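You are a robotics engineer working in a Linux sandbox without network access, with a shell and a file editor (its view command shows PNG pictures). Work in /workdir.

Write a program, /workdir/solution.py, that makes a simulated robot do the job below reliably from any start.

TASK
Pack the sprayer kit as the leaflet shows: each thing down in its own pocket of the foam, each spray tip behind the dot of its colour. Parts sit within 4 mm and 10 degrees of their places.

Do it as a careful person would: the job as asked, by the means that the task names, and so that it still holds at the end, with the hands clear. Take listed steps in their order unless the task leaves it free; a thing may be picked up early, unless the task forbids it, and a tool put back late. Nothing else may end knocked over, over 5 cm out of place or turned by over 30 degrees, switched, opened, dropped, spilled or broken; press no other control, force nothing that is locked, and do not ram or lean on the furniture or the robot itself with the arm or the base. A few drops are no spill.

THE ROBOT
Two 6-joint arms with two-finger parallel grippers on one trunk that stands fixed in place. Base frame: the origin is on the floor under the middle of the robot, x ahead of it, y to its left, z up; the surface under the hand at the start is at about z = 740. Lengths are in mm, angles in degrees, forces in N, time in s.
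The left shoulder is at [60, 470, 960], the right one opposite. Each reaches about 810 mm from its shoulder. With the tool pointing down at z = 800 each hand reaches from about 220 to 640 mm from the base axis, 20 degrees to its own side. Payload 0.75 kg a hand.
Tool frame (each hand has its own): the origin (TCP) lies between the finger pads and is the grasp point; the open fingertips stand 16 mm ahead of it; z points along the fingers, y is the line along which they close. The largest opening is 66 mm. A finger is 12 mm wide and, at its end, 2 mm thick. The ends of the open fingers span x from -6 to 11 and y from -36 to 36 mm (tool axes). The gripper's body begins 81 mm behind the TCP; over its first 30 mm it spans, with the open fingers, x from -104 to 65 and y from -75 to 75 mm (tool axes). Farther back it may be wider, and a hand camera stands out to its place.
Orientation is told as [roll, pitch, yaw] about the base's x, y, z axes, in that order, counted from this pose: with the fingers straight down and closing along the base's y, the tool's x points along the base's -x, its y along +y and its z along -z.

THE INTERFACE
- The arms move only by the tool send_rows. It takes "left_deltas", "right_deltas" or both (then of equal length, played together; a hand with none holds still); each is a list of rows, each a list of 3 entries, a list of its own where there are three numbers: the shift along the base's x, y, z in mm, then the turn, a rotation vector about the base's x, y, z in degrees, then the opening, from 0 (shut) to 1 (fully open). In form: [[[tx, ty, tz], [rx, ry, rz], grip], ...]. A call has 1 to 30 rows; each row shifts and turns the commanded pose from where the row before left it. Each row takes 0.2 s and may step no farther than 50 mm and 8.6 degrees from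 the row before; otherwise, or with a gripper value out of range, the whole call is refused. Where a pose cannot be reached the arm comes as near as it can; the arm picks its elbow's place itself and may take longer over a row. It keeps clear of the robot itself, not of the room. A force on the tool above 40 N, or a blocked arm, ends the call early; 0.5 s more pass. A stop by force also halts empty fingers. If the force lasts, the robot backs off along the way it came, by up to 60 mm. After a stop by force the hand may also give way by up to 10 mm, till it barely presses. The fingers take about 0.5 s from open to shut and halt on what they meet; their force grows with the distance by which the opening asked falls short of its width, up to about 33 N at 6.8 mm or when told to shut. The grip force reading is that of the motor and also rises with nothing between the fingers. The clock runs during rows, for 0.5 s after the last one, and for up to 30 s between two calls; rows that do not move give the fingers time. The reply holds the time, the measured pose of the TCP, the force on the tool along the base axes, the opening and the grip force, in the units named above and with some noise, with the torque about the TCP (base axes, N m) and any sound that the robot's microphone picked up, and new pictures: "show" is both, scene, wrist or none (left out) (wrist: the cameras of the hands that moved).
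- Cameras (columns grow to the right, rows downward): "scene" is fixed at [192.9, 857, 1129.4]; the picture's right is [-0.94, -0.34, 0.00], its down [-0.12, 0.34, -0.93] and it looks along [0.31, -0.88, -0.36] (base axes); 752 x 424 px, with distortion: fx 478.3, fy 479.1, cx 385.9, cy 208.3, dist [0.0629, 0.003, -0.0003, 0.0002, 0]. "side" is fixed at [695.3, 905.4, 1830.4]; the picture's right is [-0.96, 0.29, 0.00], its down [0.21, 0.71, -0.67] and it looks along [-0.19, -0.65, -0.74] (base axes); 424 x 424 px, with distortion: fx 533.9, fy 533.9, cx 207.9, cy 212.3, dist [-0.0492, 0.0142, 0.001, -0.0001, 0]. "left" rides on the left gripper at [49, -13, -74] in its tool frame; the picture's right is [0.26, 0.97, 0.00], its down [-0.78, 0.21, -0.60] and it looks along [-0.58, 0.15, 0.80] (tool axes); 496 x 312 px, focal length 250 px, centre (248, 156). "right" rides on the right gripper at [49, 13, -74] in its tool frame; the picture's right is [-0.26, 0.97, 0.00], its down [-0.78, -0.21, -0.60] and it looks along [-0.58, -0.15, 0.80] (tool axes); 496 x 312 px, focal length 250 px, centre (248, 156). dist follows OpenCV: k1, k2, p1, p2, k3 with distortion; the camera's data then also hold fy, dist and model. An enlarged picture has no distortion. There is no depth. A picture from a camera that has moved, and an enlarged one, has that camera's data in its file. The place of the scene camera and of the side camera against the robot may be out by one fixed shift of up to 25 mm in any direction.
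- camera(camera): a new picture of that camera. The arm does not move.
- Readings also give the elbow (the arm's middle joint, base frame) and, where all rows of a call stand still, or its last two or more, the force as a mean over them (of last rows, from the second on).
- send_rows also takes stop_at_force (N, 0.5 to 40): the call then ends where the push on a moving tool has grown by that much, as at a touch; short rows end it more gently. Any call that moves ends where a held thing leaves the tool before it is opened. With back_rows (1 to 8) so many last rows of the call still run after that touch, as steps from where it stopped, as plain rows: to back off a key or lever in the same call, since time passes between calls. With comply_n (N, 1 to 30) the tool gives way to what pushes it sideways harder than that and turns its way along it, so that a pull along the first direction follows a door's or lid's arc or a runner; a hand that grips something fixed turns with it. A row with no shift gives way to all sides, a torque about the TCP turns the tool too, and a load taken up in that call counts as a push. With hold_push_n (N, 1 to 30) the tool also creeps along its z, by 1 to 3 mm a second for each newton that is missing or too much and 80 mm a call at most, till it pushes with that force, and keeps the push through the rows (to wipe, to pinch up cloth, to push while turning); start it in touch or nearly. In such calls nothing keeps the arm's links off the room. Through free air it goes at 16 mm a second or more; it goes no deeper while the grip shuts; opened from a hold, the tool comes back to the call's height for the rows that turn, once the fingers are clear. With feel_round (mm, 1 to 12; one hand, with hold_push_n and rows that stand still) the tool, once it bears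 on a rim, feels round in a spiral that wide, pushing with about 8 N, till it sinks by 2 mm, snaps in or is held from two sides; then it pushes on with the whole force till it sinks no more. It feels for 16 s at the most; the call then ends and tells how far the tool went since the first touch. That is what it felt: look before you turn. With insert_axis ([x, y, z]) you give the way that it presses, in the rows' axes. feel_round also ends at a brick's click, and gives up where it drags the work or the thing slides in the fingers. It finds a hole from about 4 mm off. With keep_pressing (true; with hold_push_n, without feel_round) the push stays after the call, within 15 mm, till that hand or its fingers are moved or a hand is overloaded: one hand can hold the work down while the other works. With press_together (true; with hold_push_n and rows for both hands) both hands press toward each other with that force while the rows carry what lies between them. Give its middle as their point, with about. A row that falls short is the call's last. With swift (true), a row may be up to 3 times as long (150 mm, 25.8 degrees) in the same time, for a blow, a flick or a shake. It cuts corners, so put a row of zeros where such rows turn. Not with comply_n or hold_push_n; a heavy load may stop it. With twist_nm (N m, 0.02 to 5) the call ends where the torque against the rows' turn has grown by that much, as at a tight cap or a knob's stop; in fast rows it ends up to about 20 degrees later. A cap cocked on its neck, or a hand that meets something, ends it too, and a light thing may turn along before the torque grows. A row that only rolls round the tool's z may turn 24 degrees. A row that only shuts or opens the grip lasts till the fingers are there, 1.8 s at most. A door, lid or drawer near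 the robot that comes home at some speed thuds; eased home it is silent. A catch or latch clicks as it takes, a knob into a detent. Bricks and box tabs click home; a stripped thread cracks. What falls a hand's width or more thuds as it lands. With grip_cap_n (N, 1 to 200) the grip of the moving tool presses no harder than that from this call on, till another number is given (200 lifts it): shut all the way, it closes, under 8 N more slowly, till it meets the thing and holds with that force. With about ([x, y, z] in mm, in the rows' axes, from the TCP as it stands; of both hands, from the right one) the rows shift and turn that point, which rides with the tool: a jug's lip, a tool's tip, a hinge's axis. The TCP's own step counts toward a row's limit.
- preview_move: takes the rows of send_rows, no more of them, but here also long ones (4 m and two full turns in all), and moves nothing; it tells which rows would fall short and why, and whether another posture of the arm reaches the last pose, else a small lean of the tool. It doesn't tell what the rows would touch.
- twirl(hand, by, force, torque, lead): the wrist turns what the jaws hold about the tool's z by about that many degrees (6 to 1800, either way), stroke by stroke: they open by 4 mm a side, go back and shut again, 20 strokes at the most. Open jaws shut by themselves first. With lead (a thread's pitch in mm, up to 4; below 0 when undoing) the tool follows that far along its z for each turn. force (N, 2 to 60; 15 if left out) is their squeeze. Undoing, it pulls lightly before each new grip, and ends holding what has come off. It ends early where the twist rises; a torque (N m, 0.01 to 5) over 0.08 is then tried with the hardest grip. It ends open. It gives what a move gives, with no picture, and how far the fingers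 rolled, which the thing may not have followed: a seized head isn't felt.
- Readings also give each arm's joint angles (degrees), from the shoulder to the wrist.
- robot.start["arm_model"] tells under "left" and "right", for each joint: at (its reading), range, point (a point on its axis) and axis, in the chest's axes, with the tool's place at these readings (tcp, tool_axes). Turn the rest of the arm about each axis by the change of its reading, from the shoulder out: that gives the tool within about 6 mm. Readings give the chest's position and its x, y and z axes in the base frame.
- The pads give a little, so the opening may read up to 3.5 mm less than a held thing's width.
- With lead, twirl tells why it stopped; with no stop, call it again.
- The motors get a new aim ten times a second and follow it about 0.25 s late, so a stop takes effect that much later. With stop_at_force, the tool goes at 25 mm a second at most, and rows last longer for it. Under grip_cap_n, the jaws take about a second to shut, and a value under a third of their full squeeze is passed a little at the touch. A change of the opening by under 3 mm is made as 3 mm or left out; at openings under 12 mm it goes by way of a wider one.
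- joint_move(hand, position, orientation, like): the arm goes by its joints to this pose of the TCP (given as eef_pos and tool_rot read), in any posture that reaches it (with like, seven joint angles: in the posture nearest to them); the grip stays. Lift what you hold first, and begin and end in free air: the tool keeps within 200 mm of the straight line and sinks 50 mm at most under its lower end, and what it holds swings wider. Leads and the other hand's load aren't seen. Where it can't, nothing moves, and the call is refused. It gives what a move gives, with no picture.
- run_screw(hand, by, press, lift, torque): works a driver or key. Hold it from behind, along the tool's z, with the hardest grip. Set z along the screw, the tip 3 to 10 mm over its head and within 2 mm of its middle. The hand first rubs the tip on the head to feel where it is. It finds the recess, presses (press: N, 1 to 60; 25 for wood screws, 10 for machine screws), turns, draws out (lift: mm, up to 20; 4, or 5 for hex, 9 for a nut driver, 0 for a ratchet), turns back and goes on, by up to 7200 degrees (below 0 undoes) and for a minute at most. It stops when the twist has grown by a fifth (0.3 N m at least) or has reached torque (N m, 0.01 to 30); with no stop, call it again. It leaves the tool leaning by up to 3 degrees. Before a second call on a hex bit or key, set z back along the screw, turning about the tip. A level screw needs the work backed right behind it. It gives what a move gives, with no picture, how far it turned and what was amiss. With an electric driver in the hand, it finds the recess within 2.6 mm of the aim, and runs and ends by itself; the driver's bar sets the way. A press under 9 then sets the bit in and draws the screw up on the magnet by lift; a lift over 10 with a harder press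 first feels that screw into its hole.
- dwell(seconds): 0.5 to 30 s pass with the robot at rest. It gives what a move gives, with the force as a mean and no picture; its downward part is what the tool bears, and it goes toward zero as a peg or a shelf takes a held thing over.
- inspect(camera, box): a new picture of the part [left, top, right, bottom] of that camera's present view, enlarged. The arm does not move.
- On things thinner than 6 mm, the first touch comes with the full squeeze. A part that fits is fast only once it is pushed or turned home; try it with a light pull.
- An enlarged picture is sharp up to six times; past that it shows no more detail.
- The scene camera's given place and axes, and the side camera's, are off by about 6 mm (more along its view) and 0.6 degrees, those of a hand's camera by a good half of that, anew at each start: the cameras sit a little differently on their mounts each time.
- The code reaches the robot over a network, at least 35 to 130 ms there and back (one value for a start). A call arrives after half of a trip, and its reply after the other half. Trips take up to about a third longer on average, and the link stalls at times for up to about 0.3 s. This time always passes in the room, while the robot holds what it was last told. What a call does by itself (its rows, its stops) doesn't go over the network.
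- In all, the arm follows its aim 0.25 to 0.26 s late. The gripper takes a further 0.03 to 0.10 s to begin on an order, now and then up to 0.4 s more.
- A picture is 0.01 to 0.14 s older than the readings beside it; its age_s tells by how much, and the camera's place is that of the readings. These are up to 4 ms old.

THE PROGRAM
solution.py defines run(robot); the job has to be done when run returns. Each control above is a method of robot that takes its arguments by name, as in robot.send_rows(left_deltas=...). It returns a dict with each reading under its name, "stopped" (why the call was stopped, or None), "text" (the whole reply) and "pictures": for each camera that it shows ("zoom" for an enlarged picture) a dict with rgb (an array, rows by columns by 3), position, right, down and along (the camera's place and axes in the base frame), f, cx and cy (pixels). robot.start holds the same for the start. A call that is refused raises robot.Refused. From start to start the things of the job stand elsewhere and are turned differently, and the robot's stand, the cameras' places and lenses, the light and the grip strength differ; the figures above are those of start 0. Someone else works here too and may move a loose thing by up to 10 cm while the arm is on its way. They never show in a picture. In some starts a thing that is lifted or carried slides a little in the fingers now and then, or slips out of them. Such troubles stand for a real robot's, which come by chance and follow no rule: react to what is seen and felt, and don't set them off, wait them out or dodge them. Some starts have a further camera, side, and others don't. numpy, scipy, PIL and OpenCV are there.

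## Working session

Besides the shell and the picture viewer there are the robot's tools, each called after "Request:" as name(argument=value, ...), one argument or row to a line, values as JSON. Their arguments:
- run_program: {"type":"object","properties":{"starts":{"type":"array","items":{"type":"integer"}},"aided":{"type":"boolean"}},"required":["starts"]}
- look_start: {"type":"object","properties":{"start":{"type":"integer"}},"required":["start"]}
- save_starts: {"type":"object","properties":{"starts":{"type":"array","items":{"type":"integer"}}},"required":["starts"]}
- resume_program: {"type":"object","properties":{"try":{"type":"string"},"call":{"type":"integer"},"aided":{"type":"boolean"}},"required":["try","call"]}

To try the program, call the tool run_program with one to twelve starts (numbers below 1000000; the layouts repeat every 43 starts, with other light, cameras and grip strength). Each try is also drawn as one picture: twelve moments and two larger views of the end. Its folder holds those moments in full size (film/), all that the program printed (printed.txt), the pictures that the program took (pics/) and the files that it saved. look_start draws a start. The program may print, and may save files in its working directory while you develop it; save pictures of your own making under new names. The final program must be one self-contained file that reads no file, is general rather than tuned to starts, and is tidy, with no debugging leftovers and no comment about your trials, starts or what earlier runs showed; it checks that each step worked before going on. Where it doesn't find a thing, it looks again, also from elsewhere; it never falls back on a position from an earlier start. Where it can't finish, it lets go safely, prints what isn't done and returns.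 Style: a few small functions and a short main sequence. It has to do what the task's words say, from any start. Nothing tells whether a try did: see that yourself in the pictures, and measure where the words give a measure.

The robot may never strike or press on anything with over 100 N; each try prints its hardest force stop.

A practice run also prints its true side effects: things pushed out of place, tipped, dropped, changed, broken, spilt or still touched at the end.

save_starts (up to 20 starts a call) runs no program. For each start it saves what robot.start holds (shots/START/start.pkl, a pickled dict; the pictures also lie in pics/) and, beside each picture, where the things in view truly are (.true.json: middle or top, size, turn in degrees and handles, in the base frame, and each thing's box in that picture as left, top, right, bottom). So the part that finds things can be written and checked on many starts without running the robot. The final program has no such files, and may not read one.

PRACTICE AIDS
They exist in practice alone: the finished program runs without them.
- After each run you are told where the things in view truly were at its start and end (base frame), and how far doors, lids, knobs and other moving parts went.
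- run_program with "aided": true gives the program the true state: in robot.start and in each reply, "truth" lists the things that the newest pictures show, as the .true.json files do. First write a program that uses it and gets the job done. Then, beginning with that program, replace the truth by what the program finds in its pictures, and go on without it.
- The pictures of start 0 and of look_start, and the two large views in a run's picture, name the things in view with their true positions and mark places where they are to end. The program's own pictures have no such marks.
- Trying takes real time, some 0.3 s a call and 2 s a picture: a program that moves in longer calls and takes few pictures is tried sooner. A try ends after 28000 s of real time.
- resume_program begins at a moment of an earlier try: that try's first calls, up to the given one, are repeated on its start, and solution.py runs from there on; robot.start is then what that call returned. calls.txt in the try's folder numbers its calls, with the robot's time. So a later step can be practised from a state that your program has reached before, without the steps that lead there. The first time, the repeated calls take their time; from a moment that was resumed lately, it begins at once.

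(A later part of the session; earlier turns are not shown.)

```bash
cd /workdir && cat dev/m0_head.py dev/m1_arm.py dev/m2_shapes.py dev/m3_kit.py
```

```text
"""Pack the sprayer kit as its leaflet shows. Lengths are in mm, angles in degrees."""
import functools
import itertools

import cv2
import numpy as np
from scipy.optimize import least_squares
from scipy.spatial import ConvexHull
from scipy.spatial.transform import Rotation

TABLE = 740.0
UP = np.array([0.0, 0.0, 1.0])
inv, norm = np.linalg.inv, np.linalg.norm


class Trouble(Exception):
    """A step did not work."""


# ---------------------------------------------------------------- poses, as 4 x 4 matrices

def pose(shift=(0, 0, 0), turn=(0, 0, 0)):
    """The pose with this origin and this rotation vector."""
    m = np.eye(4)
    m[:3, :3], m[:3, 3] = cv2.Rodrigues(np.radians(np.array(turn, float)))[0], shift
    return m


def turn_of(m):
    return Rotation.from_matrix(m[..., :3, :3]).as_rotvec(degrees=True)


def tilt(m):
    """How far the z axis of a pose leans from the vertical."""
    return np.degrees(np.arccos(np.clip(m[..., 2, 2], -1, 1)))


def spin(degrees):
    return pose(turn=(0, 0, degrees))


def about(point, turn):
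    return pose(point, turn) @ pose(-np.array(point))


def raised(m, height):
    return pose((0, 0, height)) @ m


def levelled(m):
    """The pose with the same origin and the same heading of its y axis, and with z straight up."""
    return pose(m[:3, 3], (0, 0, np.degrees(np.arctan2(-m[0, 1], m[1, 1]))))


def carry(m, points):
    """The points, given in the frame m, in the frame that m is given in."""
    return np.asarray(points, float) @ m[..., :3, :3].swapaxes(-1, -2) + m[..., None, :3, 3]


def unit(v):
    return v / np.maximum(norm(v, axis=-1, keepdims=True), 1e-9)


def grid(*axes):
    """All combinations of the values on these axes."""
    return np.stack(np.meshgrid(*axes, indexing="ij"), -1).astype(float)


# ---------------------------------------------------------------- the arms

SHOULDER = {"left": np.array([60.0, 470, 960]), "right": np.array([60.0, -470, 960])}
UPPER_ARM, FOREARM, HAND = np.array([60.0, 0, 300]), 300.0, 199.7
FINGERS_DOWN = pose(turn=(0, 180, 0))
OPEN = 66.0


def tool_pose(side, q):
    """Forward kinematics."""
    upper = pose(SHOULDER[side], (0, 0, q[0])) @ pose(turn=(0, q[1], 0))
    fore = upper @ pose(UPPER_ARM, (0, q[2], 0)) @ spin(q[3])
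    return fore @ pose((0, 0, FOREARM), (0, q[4], 0)) @ pose((0, 0, HAND), (0, 0, q[5]))


def joints_for(side, tool):
    """Inverse kinematics for one pose or many; NaN where the arm is too short."""
    x, y, z = np.moveaxis(tool[..., :3, 3] - HAND * tool[..., :3, 2] - SHOULDER[side], -1, 0)
    a, crook = norm(UPPER_ARM), np.arctan2(UPPER_ARM[0], UPPER_ARM[2])
    with np.errstate(invalid="ignore"):
        bend = np.arccos((x * x + y * y + z * z - a * a - FOREARM ** 2) / (2 * a * FOREARM))
    waist = np.arctan2(y, x)
    lean = np.arctan2(np.hypot(x, y), z) - np.arctan2(FOREARM * np.sin(bend), a + FOREARM * np.cos(bend))
    c, s, cw, sw = np.cos(lean + bend), np.sin(lean + bend), np.cos(waist), np.sin(waist)
    fore = np.moveaxis(np.array([[c * cw, c * sw, -s], [-sw, cw, 0 * c], [s * cw, s * sw, c]]), (0, 1), (-2, -1))
    w = fore @ tool[..., :3, :3]
    wrist = (np.arctan2(w[..., 1, 2], w[..., 0, 2]), np.arccos(np.clip(w[..., 2, 2], -1, 1)),
             np.arctan2(w[..., 2, 1], -w[..., 2, 0]))
    return np.degrees(np.stack([waist, lean - crook, bend + crook, *wrist], -1))


def joint_path(start, end, arch, shares):
    """Joint angles along the way; arch leans the shoulder back in between, which lifts the hand."""
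    return start + np.outer(shares, end - start) + arch * np.outer(np.sin(np.pi * shares) ** 0.7, [0, -1, 0, 0, 1, 0])


def camera_pose(picture):
    axes = np.array([picture["right"], picture["down"], picture["along"]]).T
    return pose(picture["position"], Rotation.from_matrix(axes).as_rotvec(degrees=True))


class Arm:
    """One arm under closed-loop control of its joints.

    The motors' aim has to lead each joint by its sag and, while it moves, by its friction.
    The true arm differs from its readings by constant errors, which calibration finds."""

    FRICTION = np.array([0.1, 0.9, 0.44, 0.17, 0.3, 0.15])
    CLOSE_ENOUGH = np.array([0.04, 0.05, 0.06, 0.15, 0.12, 0.3])

    def __init__(self, robot, side):
        self.robot, self.side = robot, side
        self.read(robot.start)
        self.mount = inv(tool_pose(side, self.q)) @ camera_pose(robot.start["pictures"][side])
        self.set_errors(np.zeros(17))
        self.aim, self.sag, self.opening, self.load = self.q, np.zeros(6), OPEN, None
        self.table_colour, self.snags = 255 * TABLE_GREEN, []

    def set_errors(self, errors):
        """Six joint offsets, the shift and turn of the lens, the shift and tilt of the arm's foot."""
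        self.offsets, self.lens = errors[:6], self.mount @ pose(errors[6:9], errors[9:12])
        self.foot = pose(errors[12:15]) @ about(SHOULDER[self.side], (*errors[15:], 0))

    def read(self, reply):
        turn = Rotation.from_euler("xyz", reply[self.side + "_tool_rot"], degrees=True).as_rotvec(degrees=True)
        self.q = joints_for(self.side, pose(reply[self.side + "_eef_pos"], turn) @ FINGERS_DOWN)
        self.width, self.time = reply[self.side + "_width"], reply["time_s"]

    @property
    def tool(self):
        return self.tool_at(self.q)

    def tool_at(self, q):
        return self.foot @ tool_pose(self.side, q + self.offsets)

    def joints(self, tool):
        return joints_for(self.side, inv(self.foot) @ tool) - self.offsets

    def strain(self, tool):
        """A cost that rises toward the joints' limits, the singular postures, and those in which the arm got stuck."""
        low, high = np.array([-120, -70, 32, -110, 8, -170]), np.array([120, 66, 168, 110, 118, 170])
        q = self.joints(tool)
        room = np.nan_to_num(np.minimum(q - low, high - q), nan=-99)
        snagged = sum(25 * (abs(q - snag).max(-1) < 12) for snag in self.snags)
        return snagged + (np.maximum(1 - room / [10, 10, 25, 40, 25, 15], 0) ** 2 * 5 + 1000 * (room < 0)).sum(-1)

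    def send(self, aims, **options):
        """Play these motor aims, one row each unless the step is too long for one."""
        if np.isnan(aims).any():
            raise Trouble(f"the {self.side} arm is at full stretch")
        rows, last = [], tool_pose(self.side, self.aim)
        for aim in aims:
            this = tool_pose(self.side, aim)
            shift, turn = (this - last)[:3, 3], turn_of(this @ inv(last))
            n = int(max(norm(shift) / 48, norm(turn) / 8.4)) + 1
            rows += [[(shift / n).tolist(), (turn / n).round(6).tolist(), self.opening / OPEN]] * n
            last = this
        for first in range(0, len(rows), 30):
            reply = self.robot.send_rows(**{self.side + "_deltas": rows[first:first + 30]}, **options)
            self.read(reply)
            if reply["stopped"] or "out of reach" in reply["text"]:
                self.aim = self.q if reply["stopped"] else self.q + self.sag
                self.snags.append(self.q)
                raise Trouble(f"the {self.side} arm was stopped: {reply['stopped'] or 'it cannot get there'}")
        self.aim = aims[-1]

    def step(self, target, arch=0):
        """One smooth move of the joints, arched upward if asked; what it falls short by corrects the next one."""
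        if np.isnan(target).any():
            raise Trouble(f"the {self.side} arm cannot reach that far")
        way = target - self.q
        push = np.sign(way) * (abs(way) > self.CLOSE_ENOUGH)
        n = int(np.sqrt(np.max(abs(way) * [1, 1, 1, 0.6, 0.6, 0.4]) + 2 * arch) * 2.5) + 1
        shares = 0.5 - 0.5 * np.cos(np.minimum(np.arange(1, n + 2) / n, 1) * np.pi)
        self.send(joint_path(self.q, target, arch, shares) + self.sag + push * self.FRICTION)
        self.sag = np.clip(self.sag + (target - self.q) * np.where(abs(way) > 2, 1, 0.4 * abs(push)), -5, 5)

    def nudge(self, shift, rows=1):
        """Shift the aim without turning it, which is the arm's steadiest small move."""
        shift = (tool_pose(self.side, self.joints(pose(shift) @ self.tool)) - tool_pose(self.side, self.q))[:3, 3]
        aim = tool_pose(self.side, self.aim)
        self.send([joints_for(self.side, pose(shift * share) @ aim) for share in np.arange(1, rows + 1) / rows])

    def set_opening(self, opening, **options):
        self.opening = float(np.clip(opening, 0, OPEN))
        self.send([self.aim] * 3, **options)

    def jump(self, q):
        """Let the robot find its own way to these angles; after it, the aim is known exactly."""
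        tool = tool_pose(self.side, q)
        angles = Rotation.from_matrix((tool @ FINGERS_DOWN)[:3, :3]).as_euler("xyz", degrees=True)
        self.read(self.robot.joint_move(hand=self.side, position=tool[:3, 3].tolist(), orientation=angles.tolist()))
        self.aim, self.sag = q, q - self.q


# ---------------------------------------------------------------- shapes

# Weights on red, green and blue whose sum drops from a thing of that colour to what lies around it.
CONTRAST = {"red": (1, -1, 0), "orange": (1, -0.3, -0.7), "yellow": (0.8, 0.2, -1), "green": (0, 0.9, -1.5),
            "blue": (-0.6, -0.4, 1), "purple": (0.5, -1, 0.5), "white": (0.9, -0.8, 0.5), "grey": (0.9, -1, 0.5),
            "black": (0.65, -1.3, 0.45), "light": (0.33, 0.34, 0.33), "dark": (-0.33, -0.34, -0.33)}
# Hue, its tolerance, and the ranges of saturation and value, with the table's green taken as TABLE_GREEN.
TABLE_GREEN = np.array([72, 108, 86], np.float32) / 255
SHADES = {"table": (143, 22, 0.18, 0.55, 0.1, 0.8), "red": (-3, 17, 0.4, 1, 0.15, 9), "orange": (28, 13, 0.42, 1, 0.3, 9),
          "yellow": (54, 12, 0.5, 1, 0.25, 9), "green": (117, 18, 0.44, 1, 0.15, 9), "blue": (207, 25, 0.3, 1, 0.12, 9),
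          "purple": (270, 32, 0.18, 1, 0.2, 9), "white": (0, 180, 0, 0.18, 0.5, 9), "grey": (0, 180, 0, 0.17, 0.24, 0.8),
          "black": (0, 180, 0, 0.22, 0, 0.36), "foam": (0, 180, 0, 0.2, 0.08, 0.55),
          "light": (0, 180, 0, 0.4, 0.25, 9)}


class Solid:
    """A convex body of one colour."""

    def __init__(self, colour, points):
        hull = ConvexHull(points)
        self.colour, self.points = colour, hull.points[hull.vertices]
        self.planes, self.facets = np.unique(hull.equations.round(4), axis=0), hull.points[hull.simplices]
        self.cloud = np.vstack([self.points, self.skin(np.ptp(self.points, axis=0).max() / 12)])

    def entry(self, eye, points, margin=0.0):
        """Where the rays from the eye (0) through the points (1) enter the body; infinite if they miss it."""
        rate = (points - eye) @ self.planes[:, :3].T
        with np.errstate(divide="ignore", invalid="ignore"):
            t = (margin - self.planes[:, 3] - self.planes[:, :3] @ eye) / rate
        enter, leave = np.where(rate < 0, t, 0).max(1), np.where(rate >= 0, t, np.inf).min(1)
        return np.where(enter < leave, enter, np.inf)

    def skin(self, spacing):
        """Points all over the surface, about this far apart."""
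        n = int(norm(self.facets - np.roll(self.facets, 1, 1), axis=2).max() / spacing) + 2
        shares = np.array([(a, b, n - a - b) for a in range(n + 1) for b in range(n + 1 - a)]) / n
        points = np.vstack([self.points, *(shares @ self.facets)])
        return points[np.unique((points / spacing).round(), axis=0, return_index=True)[1]]


class Mark:
    """The outline of a flat patch, anticlockwise as seen from the side that it faces."""

    def __init__(self, colour, points, facing=UP):
        self.colour, self.points, self.facing = colour, np.array(points, float), np.array(facing, float)


def ring(radius, z, x=0.0, y=0.0, n=40):
    a = np.arange(n) * 2 * np.pi / n
    return np.c_[x + radius * np.cos(a), y + radius * np.sin(a), np.full(n, z)]


def lathe(*profile):
    """Points of a body of revolution about z, from (radius, z) pairs."""
    return np.vstack([ring(r, z) for r, z in profile])


def rectangle(x0, x1, y0, y1, z):
    return np.array([(x0, y0, z), (x1, y0, z), (x1, y1, z), (x0, y1, z)], float)


def block(x0, x1, y0, y1, z0, z1, round_by=0.0):
    """Points of a box with rounded edges."""
    low, high = np.array([x0, y0, z0]) + round_by, np.array([x1, y1, z1]) - round_by
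    ways = unit(np.array(list(itertools.product((1e-6, 1), repeat=3))[1:]))
    return np.vstack([np.where(np.array(s) > 0, high, low) + round_by * ways * s
                      for s in itertools.product((-1, 1), repeat=3)])


def oval(a, b, z, power):
    """Between an ellipse (power 1) and a rectangle (power 0)."""
    circle = ring(1, 0, n=32)
    return np.sign(circle) * abs(circle) ** power * [a, b, 0] + [0, 0, z]


def along_x(points, z, y=0.0):
    """Lay a shape down so that its z axis runs along x."""
    return carry(pose((0, y, z), (0, 90, 0)), points)


def along_y(points, z, x=0.0):
    return carry(pose((x, 0, z), (-90, 0, 0)), points)


def sample(outline, spacing):
    """Points along a closed outline, and its direction at each."""
    edges = np.roll(outline, -1, 0) - outline
    lengths = norm(edges, axis=1) + 1e-9
    ends = np.cumsum(lengths)
    count = max(int(ends[-1] / spacing), 10)
    at = (np.arange(count) + 0.5) * ends[-1] / count
    i = np.searchsorted(ends, at)
    return outline[i] + edges[i] * (1 - (ends[i] - at) / lengths[i])[:, None], unit(edges[i])


FINGERTIP = 16.5
FINGER = Solid("black", np.vstack([rectangle(-w, w, inner, outer, z) for w, inner, outer, z in (
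    (6, 0, 2.5, FINGERTIP), (24, 2.5, 21, -40), (28, 3, 24, -50), (20, 3, 25, -81))]))
FINGER_SKIN = FINGER.skin(6)
HAND_SKIN = np.vstack([Solid("black", points).skin(16) for points in (
    block(-17, 17, -75, 75, -100, -81), block(-45, 32, -32, 32, -135, -100), block(25, 65, -28, 28, -100, -72),
    np.vstack([rectangle(-104, -45, -21, 21, -105), rectangle(-124, -45, -21, 21, -145)]),
    block(-28, 28, -28, 28, -230, -135))])


def fingers(tool, opening):
    """The two fingers, as (pose, solid) pairs."""
    return [(tool @ spin(a) @ pose((0, opening / 2, 0)), FINGER) for a in (0, 180)]


def finger_skin(opening):
    """Points all over both fingers, in the tool's frame; for one opening or many."""
    one = FINGER_SKIN + np.multiply.outer(opening, [[0, 0.5, 0]])
    return np.concatenate([one, one * [1, -1, 1]], -2)


# ---------------------------------------------------------------- the kit

FOAM, RIM = 37.0, 64.0
TIP_COLOURS, TIPS_X, DOTS_Y = ("red", "green", "grey"), (94, 124, 154), -36.5
SAME = np.eye(4)
ANY_SPIN = [spin(a) for a in range(0, 360, 15)]
UPRIGHT, ROLLED, TOPPLED, FLIPPED, REVERSED = (0, 0, 0), (90, 0, 0), (0, 90, 0), (0, 180, 0), (0, 0, 180)


class Thing:
    """Something rigid. Its pose is None until it is found.

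    twins are the turns that leave it the same; rests are those in which it can lie, the usual one first."""

    def __init__(self, name, solids, grips=(), marks=(), twins=(SAME,), rests=(UPRIGHT,), spacing=1.5):
        self.name, self.solids, self.grips, self.marks = name, solids, grips, list(marks)
        self.twins, self.spacing, self.pose = np.array(twins), spacing, None
        self.points = np.vstack([solid.points for solid in solids])
        self.skin = np.vstack([solid.skin(8) for solid in solids])
        self.middle = (self.points.min(0) + self.points.max(0)) / 2
        self.radius = norm(self.points - self.middle, axis=1).max()
        turned = [pose(turn=turn) @ pose(-self.middle) for turn in rests]
        self.rests = [raised(m, -carry(m, self.points)[:, 2].min()) for m in turned]

    @property
    def place(self):
        return carry(self.pose, [self.middle])[0]


class Part(Thing):
    """A thing to pack. seat is its place in the box; lookalikes are turns that only a close look can tell."""

    def __init__(self, name, seat, *shape, squeeze=200, lookalikes=(), **more):
        super().__init__(name, *shape, **more)
        self.seat, self.squeeze = pose(seat), squeeze
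        self.lookalikes = [about(self.middle, turn) for turn in lookalikes]
        self.last_place, self.doubtful, self.checked = np.array([450, 0, TABLE]), False, False

    def lose(self, message):
        self.last_place, self.pose = self.place, None
        raise Trouble(f"the {self.name} {message}")


class Grip:
    """A pose of the tool in a thing's frame, the thing's width there, and how unwelcome it is."""

    def __init__(self, tool, width, cost=0.0):
        self.tool, self.width, self.cost = tool, width, cost


def pinches(point, width, depth, yaws, cost=0.0, steepest=50):
    """Grips that close on this point at every pitch; the fingertips end depth below it."""
    grips = []
    for yaw, pitch in itertools.product(yaws, range(-steepest, steepest + 1, 5)):
        bite = max((depth - 6 * abs(np.sin(np.radians(pitch)))) / np.cos(np.radians(pitch)), 1.5)
        tool = pose(point) @ spin(yaw) @ pose(turn=(0, 180 + pitch, 0)) @ pose((0, 0, bite - FINGERTIP))
        grips.append(Grip(tool, width, cost))
    return grips


def turned_about(height, turn, grips):
    """These grips, turned about the point at this height in a thing."""
    return [Grip(about((0, 0, height), turn) @ grip.tool, grip.width, grip.cost) for grip in grips]


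def either_end(height, grips):
    return grips + turned_about(height / 2, FLIPPED, grips)


def sprayer():
    bars = [block(-92.8, -57.5, -92.6, 35, 7, 47, 3), block(-16.5, -2.2, -82, 35, 7, 47, 3),
            block(-80, -12, -92.6, -72.5, 7, 47, 3), block(-80, -8, 12.5, 35, 7, 47, 3)]
    rear = np.vstack([oval(24.5, 31, -111, 0.8), oval(26.4, 32.8, -109, 0.8), oval(26.4, 32.8, 4, 0.8)])
    front = np.vstack([oval(24.8, 31.2, 4, 0.8), oval(24.7, 30, 110.6, 0.8)])
    body = [along_x(rear, 27, 59.2), along_x(front, 27, 59.2), along_y(lathe((14, 20), (14, 35)), 27, 60)]
    screws = [Mark("dark", ring(3, 47, x, y)) for x, y in ((-82.7, 19), (-9.3, 19.2), (-82.7, -81.5), (-12.8, -81.4))]
    grips = [grip for y in (-5, -25, -45) for grip in pinches((-9.4, y, 37), 14.3, 9, (90, 270), -0.3 * y)]
    return Part("sprayer", (-49.85, 23.3, 10), [Solid("white", points) for points in body + bars], grips, screws,
                rests=[(2.7, 0, 0)], spacing=3)


def bottle(x):
    solids = [Solid("white", block(-22.1, 22.1, -49.2, 31.3, 0, 44.3, 5.8)),
              Solid("blue", along_y(lathe((14.2, 31.3), (14.2, 49)), 22.1))]
    return Part("bottle", (x, -27.8, 15), solids, pinches((0, -6, 32), 44.2, 9, (90, 270)),
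                rests=[UPRIGHT, ROLLED], spacing=2.5)


def hank():
    cable = np.vstack([oval(33.5 - inset, 12 - inset, z, 0.81) for inset, z in ((2, 0), (0, 2), (0, 16.4), (2, 18.3))])
    solids = [Solid("black", cable), Solid("white", block(-10, 10, -12, 12, 0, 17.9))]
    return Part("cable hank", (85, -103, 29), solids, pinches((0, 0, 12), 24, 5, (0, 180)),
                [Mark("light", rectangle(-10, 10, -12, 12, 17.9))], twins=[SAME, spin(180)])


def battery():
    solids = [Solid("purple", along_x(lathe((8.1, -32.5), (9, -31.6), (9, 19)), 9)),
              Solid("red", along_x(lathe((9, 19), (9, 31.6), (8.1, 32.5)), 9))]
    return Part("battery", (-8, -103, 28), solids, pinches((0, 0, 9), 18, 4.5, (0, 180)),
                twins=[about((0, 0, 9), (roll, 0, 0)) for roll in (0, -12, 12, -24, 24)], lookalikes=[REVERSED])


def brush():
    solids = [Solid("orange", block(-45, 21.8, -6.1, 6.1, 0, 16.1, 2.7)),
              Solid("white", block(21.8, 45.1, -5.1, 5.1, 1.2, 15.2, 2))]
    from_the_side = turned_about(8, (-90, 0, 0), pinches((-2, 0, 9), 16.1, 5, (0, 180)))
    return Part("brush", (-110, -103, 30), solids, pinches((-2, 0, 11), 12.2, 5, (0, 180)) + from_the_side,
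                rests=[UPRIGHT, ROLLED, (0, -90, 0)], lookalikes=[REVERSED, ROLLED])


def adaptor():
    grips = pinches((0, 0, 32), 25.8, 10, (90,)) + pinches((0, 0, 32), 40, 10, (0,), 1)
    solids = [Solid("black", block(-12.9, 12.9, -20, 20, 0, 42, 2.8)), Solid("white", block(-2.4, 2.4, -6, 6, 41.9, 42.1))]
    return Part("adaptor", (148, 28, 17), solids, either_end(42, grips), [Mark("light", rectangle(-2.5, 2.5, -6.1, 6.1, 42))],
                twins=[SAME, spin(180)], rests=[UPRIGHT, TOPPLED, ROLLED], lookalikes=[ROLLED, FLIPPED, (-90, 0, 0)])


def cup():
    return Part("cup", (102, 30, 17), [Solid("blue", lathe((18.5, 0), (18.5, 42)))],
                either_end(42, pinches((0, 0, 31), 37, 9, (0,))), [Mark("dark", ring(16.9, 42))],
                twins=ANY_SPIN, rests=[UPRIGHT, TOPPLED], lookalikes=[FLIPPED], squeeze=12)


def funnel():
    """Its last rest is no steady one: set down like that, it rocks upright."""
    solids = [Solid("yellow", lathe((25, 0), (25, 9.8), (6, 26))), Solid("yellow", lathe((6, 26), (5, 44)))]
    return Part("funnel", (125, 88, 18), solids, pinches((0, 0, 36), 11, 7, (0,), steepest=80),
                [Mark("dark", ring(3.8, 44))], twins=ANY_SPIN, rests=[UPRIGHT, (0, 120.3, 0), (0, 30, 0)], squeeze=15)


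def tip(colour, x):
    return Part(f"{colour} tip", (x, -18, 24.5), [Solid(colour, lathe((8.95, 0), (8.95, 23.7), (5, 30.7)))],
                either_end(30.7, pinches((0, 0, 19), 17.9, 6, (0,))),
                [Mark("light", ring(5, 30.7)), Mark("dark", ring(1.55, 30.7))],
                twins=ANY_SPIN, rests=[UPRIGHT, TOPPLED], lookalikes=[FLIPPED], spacing=1)


def spare_filter(x):
    solids = [Solid("orange", lathe((7.9, 0), (8.7, 0.8), (8.7, 31.2), (7.9, 32)))]
    solids += [Solid("light", lathe((9, z), (9, z + 3.5))) for z in (2, 26.5)]
    return Part("filter", (x, -62, 24), solids, pinches((0, 0, 21), 18, 7, (0,)), spacing=1, rests=[UPRIGHT, TOPPLED],
                twins=ANY_SPIN + [about((0, 0, 16), FLIPPED) @ turn for turn in ANY_SPIN])


def pockets():
    """The pockets' outlines in the box's frame: x runs to the right as the leaflet shows it, y to the sprayer."""
    outlines = [[(-163.1, 49.1), (-144.3, 49.1), (-144.3, -70.3), (-50.5, -70.3), (-50.5, 49.1), (-6.3, 49.1),
                 (-6.3, 37.2), (26.3, 37.2), (26.3, 49.1), (63.4, 49.1), (63.4, 116.9), (-163.1, 116.9)]]
    outlines += [[(x - 23, -78), (x + 23, -78), (x + 23, 4), (x + 15.3, 4), (x + 15.3, 22.4), (x - 15.3, 22.4),
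                  (x - 15.3, 4), (x - 23, 4)] for x in (-12, 50)]
    slots = [(-110, -103, 46, 7), (-8, -103, 33.5, 10), (85, -103, 35, 13), (148, 28, 14, 21)]
    holes = [(125, 88, 25.95), (102, 30, 19.45), (105, -62, 9.82), (145, -62, 9.82)] + [(x, -18, 9.82) for x in TIPS_X]
    return ([np.c_[outline, np.full(len(outline), FOAM)] for outline in outlines]
            + [rectangle(x - a, x + a, y - b, y + b, FOAM) for x, y, a, b in slots]
            + [ring(r, FOAM, x, y) for x, y, r in holes])


def kit_box():
    walls = [block(-179, -176, -134, 134, 0, RIM), block(176, 179, -134, 134, 0, RIM),
             block(-179, 179, -134, -131, 0, RIM), block(-179, 179, 131, 134, 0, RIM)]
    solids = [Solid("foam", block(-176, 176, -131, 131, 0, FOAM))] + [Solid("light", wall) for wall in walls]
    outlines = pockets() + [rectangle(-176, 176, -130.9, 130.9, height) for height in (FOAM, RIM)]
    spots = [(x, y, 0) for x in range(-150, 151, 30) for y in (-132.5, 132.5)]
    spots += [(x, y, 90) for y in range(-105, 106, 30) for x in (-177.5, 177.5)]
    grips = [grip for x, y, yaw in spots for grip in pinches((x, y, RIM - 8), 3, 8, (yaw, yaw + 180), steepest=30)]
    return Thing("box", solids, grips, [Mark("dark", outline) for outline in outlines], spacing=4)


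def board():
    return Thing("board", [Solid("grey", block(-110, 110, -52.5, 52.5, 0, 8))], spacing=4)
```

```bash
cd /workdir && cat dev/m4_vision.py dev/m5_motion.py
```

```text
# ---------------------------------------------------------------- fitting shapes to pictures

class View:
    """A picture from a hand's camera. Its pose follows the arm's latest calibration."""

    def __init__(self, arm, picture):
        self.arm, self.opening, self.offset = arm, arm.width, SAME
        self.rgb = cv2.GaussianBlur(picture["rgb"].astype(np.float32), (0, 0), 0.7)
        self.size = np.array(self.rgb.shape[1::-1])
        self.focal, self.middle = picture["f"], np.array([picture["cx"], picture["cy"]]) - 0.5
        self.q = joints_for(arm.side, camera_pose(picture) @ inv(arm.mount))
        hue, saturation, value = cv2.split(cv2.cvtColor(self.rgb, cv2.COLOR_RGB2HSV))
        table = (abs(hue - 141) < 33) & (saturation > 0.2) & (saturation < 0.55) & (value > 40)
        if table.mean() > 0.03:
            arm.table_colour = np.median(self.rgb[table], 0)
        self.gain = TABLE_GREEN / arm.table_colour

    @property
    def tool(self):
        return self.offset @ self.arm.tool_at(self.q)

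    @property
    def camera(self):
        return self.tool @ self.arm.lens

    def project(self, seen):
        """Pixels of points given in the camera's frame."""
        return seen[..., :2] / np.maximum(seen[..., 2:], 1) * self.focal + self.middle

    def colours(self, pixels):
        pixels = pixels.astype(np.float32)
        return cv2.remap(self.rgb, pixels[..., 0], pixels[..., 1], cv2.INTER_LINEAR, borderMode=cv2.BORDER_REPLICATE)

    def overhead(self, image, size, height):
        """An image of this view laid on a level plane, in table cells of this size; 0 out of sight."""
        cell = np.array([[0, size, CORNER[0]], [size, 0, CORNER[1]], [0, 0, height], [0, 0, 1]])
        lens = np.array([[self.focal, 0, self.middle[0]], [0, self.focal, self.middle[1]], [0, 0, 1]])
        return cv2.warpPerspective(image.astype(np.float32), lens @ inv(self.camera)[:3] @ cell,
                                   np.ceil(SPAN[::-1] / size).astype(int), flags=cv2.INTER_LINEAR | cv2.WARP_INVERSE_MAP)

    def painted(self, colour, pixels=None):
        """Which pixels, of these or of all, have this colour."""
        hue, tolerance, *ranges = SHADES[colour]
        hsv = cv2.cvtColor((self.rgb if pixels is None else self.colours(pixels)) * self.gain, cv2.COLOR_RGB2HSV)
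        within = (hsv[..., 1:] >= ranges[::2]) & (hsv[..., 1:] <= ranges[1::2])
        return within.all(2) & (abs((hsv[..., 0] - hue + 180) % 360 - 180) <= tolerance)

    def covered(self, bodies, grow=5):
        """Which pixels these (pose, solid) pairs take up."""
        mask, to_camera = np.zeros(self.rgb.shape[:2], np.uint8), inv(self.camera)
        for place, solid in bodies:
            seen = carry(to_camera @ place, solid.cloud)
            if (seen[:, 2] > 4).any():
                outline = cv2.convexHull(self.project(seen[seen[:, 2] > 4]).clip(-3e4, 3e4).astype(np.int32))
                cv2.fillConvexPoly(mask, outline, 1)
        return cv2.dilate(mask, np.ones((grow, grow))) > 0

    def unblocked(self, bodies=()):
        return ~self.covered(fingers(self.tool, self.opening), 11) & ~self.covered(bodies, 3)


def visible_edges(model, at, view, others):
    """Points on the model's silhouette and marks that the view can show: (points, directions, contrasts)."""
    to_camera = inv(view.camera) @ at
    eye, found = inv(to_camera)[:3, 3], []
    for shape in [solid for solid in model.solids if solid.colour in CONTRAST] + model.marks:
        if isinstance(shape, Mark):
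            if unit(eye - shape.points.mean(0)) @ shape.facing < 0.2:
                continue
            outline = shape.points
        else:
            pixels = view.project(carry(to_camera, shape.points)).astype(np.float32)
            outline = shape.points[cv2.convexHull(pixels, clockwise=True, returnPoints=False)[:, 0]]
        points, ways = sample(outline, model.spacing)
        keep = np.ones(len(points), bool)
        for solid in model.solids:
            if isinstance(shape, Mark):
                keep &= solid.entry(eye, points, -0.5) > 1
            elif solid is not shape:
                keep &= solid.entry(eye, points, 0.15) > (1e9 if solid.colour == shape.colour else 1)
        found.append(np.c_[points, ways, np.tile(CONTRAST[shape.colour], (len(points), 1))][keep])
    found = np.vstack(found + [np.zeros((0, 9))])
    seen = carry(to_camera, found[:, :3])
    pixels = view.project(seen)
    found = found[(seen[:, 2] > 20) & (pixels > 3).all(1) & (pixels < view.size - 4).all(1)]
    for (place, solid), depth in [(f, 1e9) for f in fingers(view.tool, view.opening)] + [(o, 1) for o in others]:
        to_solid = inv(place) @ at
        found = found[solid.entry(carry(to_solid, [eye])[0], carry(to_solid, found[:, :3]), 0.8) > depth]
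    return found[:, :3], found[:, 3:6], found[:, 6:]


def match_edges(model, at, view, others, reach):
    """Look across each visible edge, as far as reach, for its step in colour.

    Gives the edge points and, for each, the plane through the camera in which the step lies.
    The edges of black things count only in front of the table: before the foam they mislead."""
    points, ways, contrasts = visible_edges(model, at, view, others)
    if not len(points):
        return points, np.zeros((0, 4)), np.zeros(0)
    camera = view.camera
    seen = carry(inv(camera) @ at, points)
    pixels = view.project(seen)
    along = unit(view.project(carry(inv(camera) @ at, points + 0.1 * ways)) - pixels)
    out = along[:, ::-1] * [-1, 1]
    pixel = seen[:, 2] / view.focal
    span = np.maximum(reach / pixel, 2)[:, None]
    steps = np.arange(-int(span.max()) - 3, int(span.max()) + 4)
    line = pixels[:, None] + steps[:, None] * out[:, None]
    profile = sum(view.colours(line + side * along[:, None]) for side in (-1.5, 0, 1.5)) / 3
    level = (profile * contrasts[:, None]).sum(2)
    drop = (level[:, :-4] + level[:, 1:-3] - level[:, 3:-1] - level[:, 4:]) / 2
    slope = norm(profile[:, 1:-3] - profile[:, 3:-1], axis=2)
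    strength = np.sqrt(np.maximum(drop, -0.3 * drop) * slope)
    steps, rows = steps[2:-2], np.arange(len(points))
    appeal = np.minimum(strength, 40 + strength / 4) * (1.5 - 0.5 * (steps / span) ** 2) * (abs(steps) <= span)
    if reach > 2:
        tint = (np.log(profile + 20) * contrasts[:, None]).sum(2)
        appeal *= np.clip(abs(tint[:, :-4] - tint[:, 4:]), 0.1, 1)
    best = np.clip(appeal.argmax(1), 1, len(steps) - 2)
    a, b, c = (strength[rows, best + k] for k in (-1, 0, 1))
    hit = pixels + out * (steps[best] + np.clip(0.5 * (a - c) / np.minimum(a - 2 * b + c, -1e-6), -1, 1))[:, None]
    ray = np.c_[(hit - view.middle) / view.focal, np.ones(len(hit))]
    normal = unit(np.cross(ray, np.c_[along, np.zeros(len(hit))])) @ camera[:3, :3].T
    planes = np.c_[normal, -normal @ camera[:3, 3]]
    planes[b < 4] = np.nan
    telling = (contrasts != CONTRAST["black"]).any(1) | view.painted("table", line).any(1)
    return points[telling], planes[telling], pixel[telling]


class Fit:
    """The pose at which a model's edges agree best with some views.

    slack tells how far the guess may be out: three shifts and three turns, in a frame at the model's middle unless
    another is given. A seventh unknown is the glare that makes things look wider or thinner than they are.
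    seen counts the edge points in sight, count those that lie on an edge in the pictures; quality is their share."""

    def __init__(self, model, guess, views, slack, reaches, others=(), frame=None, start=(0,) * 6):
        frame = pose(carry(guess, [model.middle])[0]) if frame is None else frame
        change, prior = np.append(start, 0.0), np.diag(1 / np.square([*slack, 0.5]))

        def changed():
            return frame @ pose(change[:3], change[3:6]) @ inv(frame) @ guess

        for reach in reaches:
            points, planes, pixel = map(np.concatenate, zip(*(
                match_edges(model, changed(), view, others, reach) for view in views)))
            self.seen, ok = len(points), np.isfinite(planes[:, 0])
            points, planes, pixel, blur = points[ok], planes[ok], pixel[ok], np.hypot(0.12, 0.4 * pixel[ok])
            for tolerance in reach / np.array([2, 3, 4, 5]):
                placed, normal = carry(changed(), points), planes[:, :3] @ frame[:3, :3]
                miss = (placed * planes[:, :3]).sum(1) + planes[:, 3] + change[6] * pixel
                slopes = np.c_[normal, np.radians(np.cross(carry(inv(frame), placed) - change[:3], normal)), pixel]
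                weight = 1 / (1 + (miss / np.maximum(tolerance, 2 * blur)) ** 2) ** 2 / blur ** 2
                weighted = slopes.T * weight * min(1, 40 / max(len(miss), 1))
                self.doubt = inv(weighted @ slopes + prior)
                change -= self.doubt @ (weighted @ miss + prior @ change)
        self.pose, self.count = changed(), int((abs(miss) < 3 * blur).sum())
        self.quality, self.change = self.count / max(self.seen, 20), change


def best_fit(model, guess, views, slack, others=(), frame=None):
    """A fit from the guess or, if that is poor, from one of some starts scattered around it."""
    best = Fit(model, guess, views, slack, (4, 2, 1, 1), others, frame)
    for start in np.random.default_rng(0).normal(0, slack, (16, 6)) * np.linspace(0, 1.5, 16)[:, None]:
        if best.quality < 0.87:
            fit = Fit(model, guess, views, slack, (8, 5, 3, 2, 1), others, frame, start)
            best = fit if fit.quality > best.quality + 0.05 else best
    return best


# ---------------------------------------------------------------- moving among things

CORNER, SPAN = np.array([0.0, -850.0]), np.array([900.0, 1700.0])
WALL = 1500.0
ROBOT = [(SAME, Solid(None, block(-300, 175, -610, 610, 770, 838)))] + [
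    (pose(shoulder), Solid(None, lathe((radius, -125), (radius, top))))
    for shoulder in SHOULDER.values() for radius, top in ((100, -15), (60, 60))]


def table_cells(size):
    return grid(*(np.arange(low, low + span, size) for low, span in zip(CORNER, SPAN)))


class Terrain:
    """The height of everything over the table, in three layers that keep more and more distance."""

    CELL = 2.0

    def __init__(self, clutter, bodies):
        cells = table_cells(self.CELL)
        top = cv2.resize(clutter.astype(np.float32), cells.shape[1::-1], interpolation=cv2.INTER_NEAREST)
        for place, solid in bodies + ROBOT:
            corners = self.index(carry(place, solid.points))
            patch = tuple(slice(low, high + 1) for low, high in zip(corners.min(0), corners.max(0)))
            under = np.c_[cells[patch].reshape(-1, 2), np.zeros(top[patch].size)]
            sky = carry(inv(place), [under.mean(0) + 1e6 * UP])[0]
            heights = 1e6 * (1 - solid.entry(sky, carry(inv(place), under)))
            top[patch] = np.maximum(top[patch], heights.reshape(top[patch].shape))
        self.layers = np.dstack([top] + [cv2.dilate(top, cv2.getStructuringElement(cv2.MORPH_ELLIPSE, (n, n))) + lift
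                                         for n, lift in ((5, 0), (15, 10))])

    def index(self, points):
        return np.clip((points[..., :2] - CORNER) / self.CELL + 0.5, 0, SPAN / self.CELL - 1).astype(int)

    def depth(self, points):
        """How deep the deepest of each set of points lies in each layer."""
        at = self.index(points)
        return np.maximum(self.layers[at[..., 0], at[..., 1]] - points[..., 2:], 0).max(-2)

    def cost(self, tools, opening):
        """Large where the hand would hit something, small where it would come near."""
        tips = self.depth(carry(tools, finger_skin(opening)))
        return tips @ [20, 0.5, 0] + self.depth(carry(tools, HAND_SKIN)) @ [20, 2, 0.3]


def pose_costs(arm, tools, terrain, opening):
    """The cost of holding each of these tool poses."""
    costs = arm.strain(tools)
    costs[costs < 1000] += terrain.cost(tools[costs < 1000], opening)
    return costs


def travel(arm, tool, terrain):
    """Go to a pose in free air, in an arch over what lies between."""
    target, shares = arm.joints(tool), np.linspace(0.02, 0.98, 30)
    if arm.strain(tool) >= 1000:
        raise Trouble(f"the {arm.side} arm cannot reach that far")

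    def risk(arch):
        tools = np.array([arm.tool_at(q) for q in joint_path(arm.q, target, arch, shares)])
        points = np.vstack([finger_skin(arm.width), HAND_SKIN] + ([carry(arm.load.held, arm.load.skin)] if arm.load else []))
        return (terrain.depth(carry(tools, points) - 5 * UP) @ [10, 3, 1]).sum() + arch

    arm.step(target, min((0, 3, 6, 10, 16, 24, 34), key=risk))


VIEWS = np.array([spin(yaw) @ pose(turn=(0, 180 - lean, 0)) @ spin(roll)
                  for lean, yaw in [(0, 0)] + list(itertools.product((14, 28, 42), range(0, 360, 30)))
                  for roll in range(0, 360, 30)])


def viewpoints(arm, target, distance, terrain):
    """Tool poses from which the camera has the target between the fingertips, with their costs."""
    tools = pose(target) @ VIEWS @ pose((0, 0, -distance), (-9, 0, 0)) @ inv(arm.lens)
    return tools, pose_costs(arm, tools, terrain, OPEN) + 30 * (1 + VIEWS[:, 2, 2])
```

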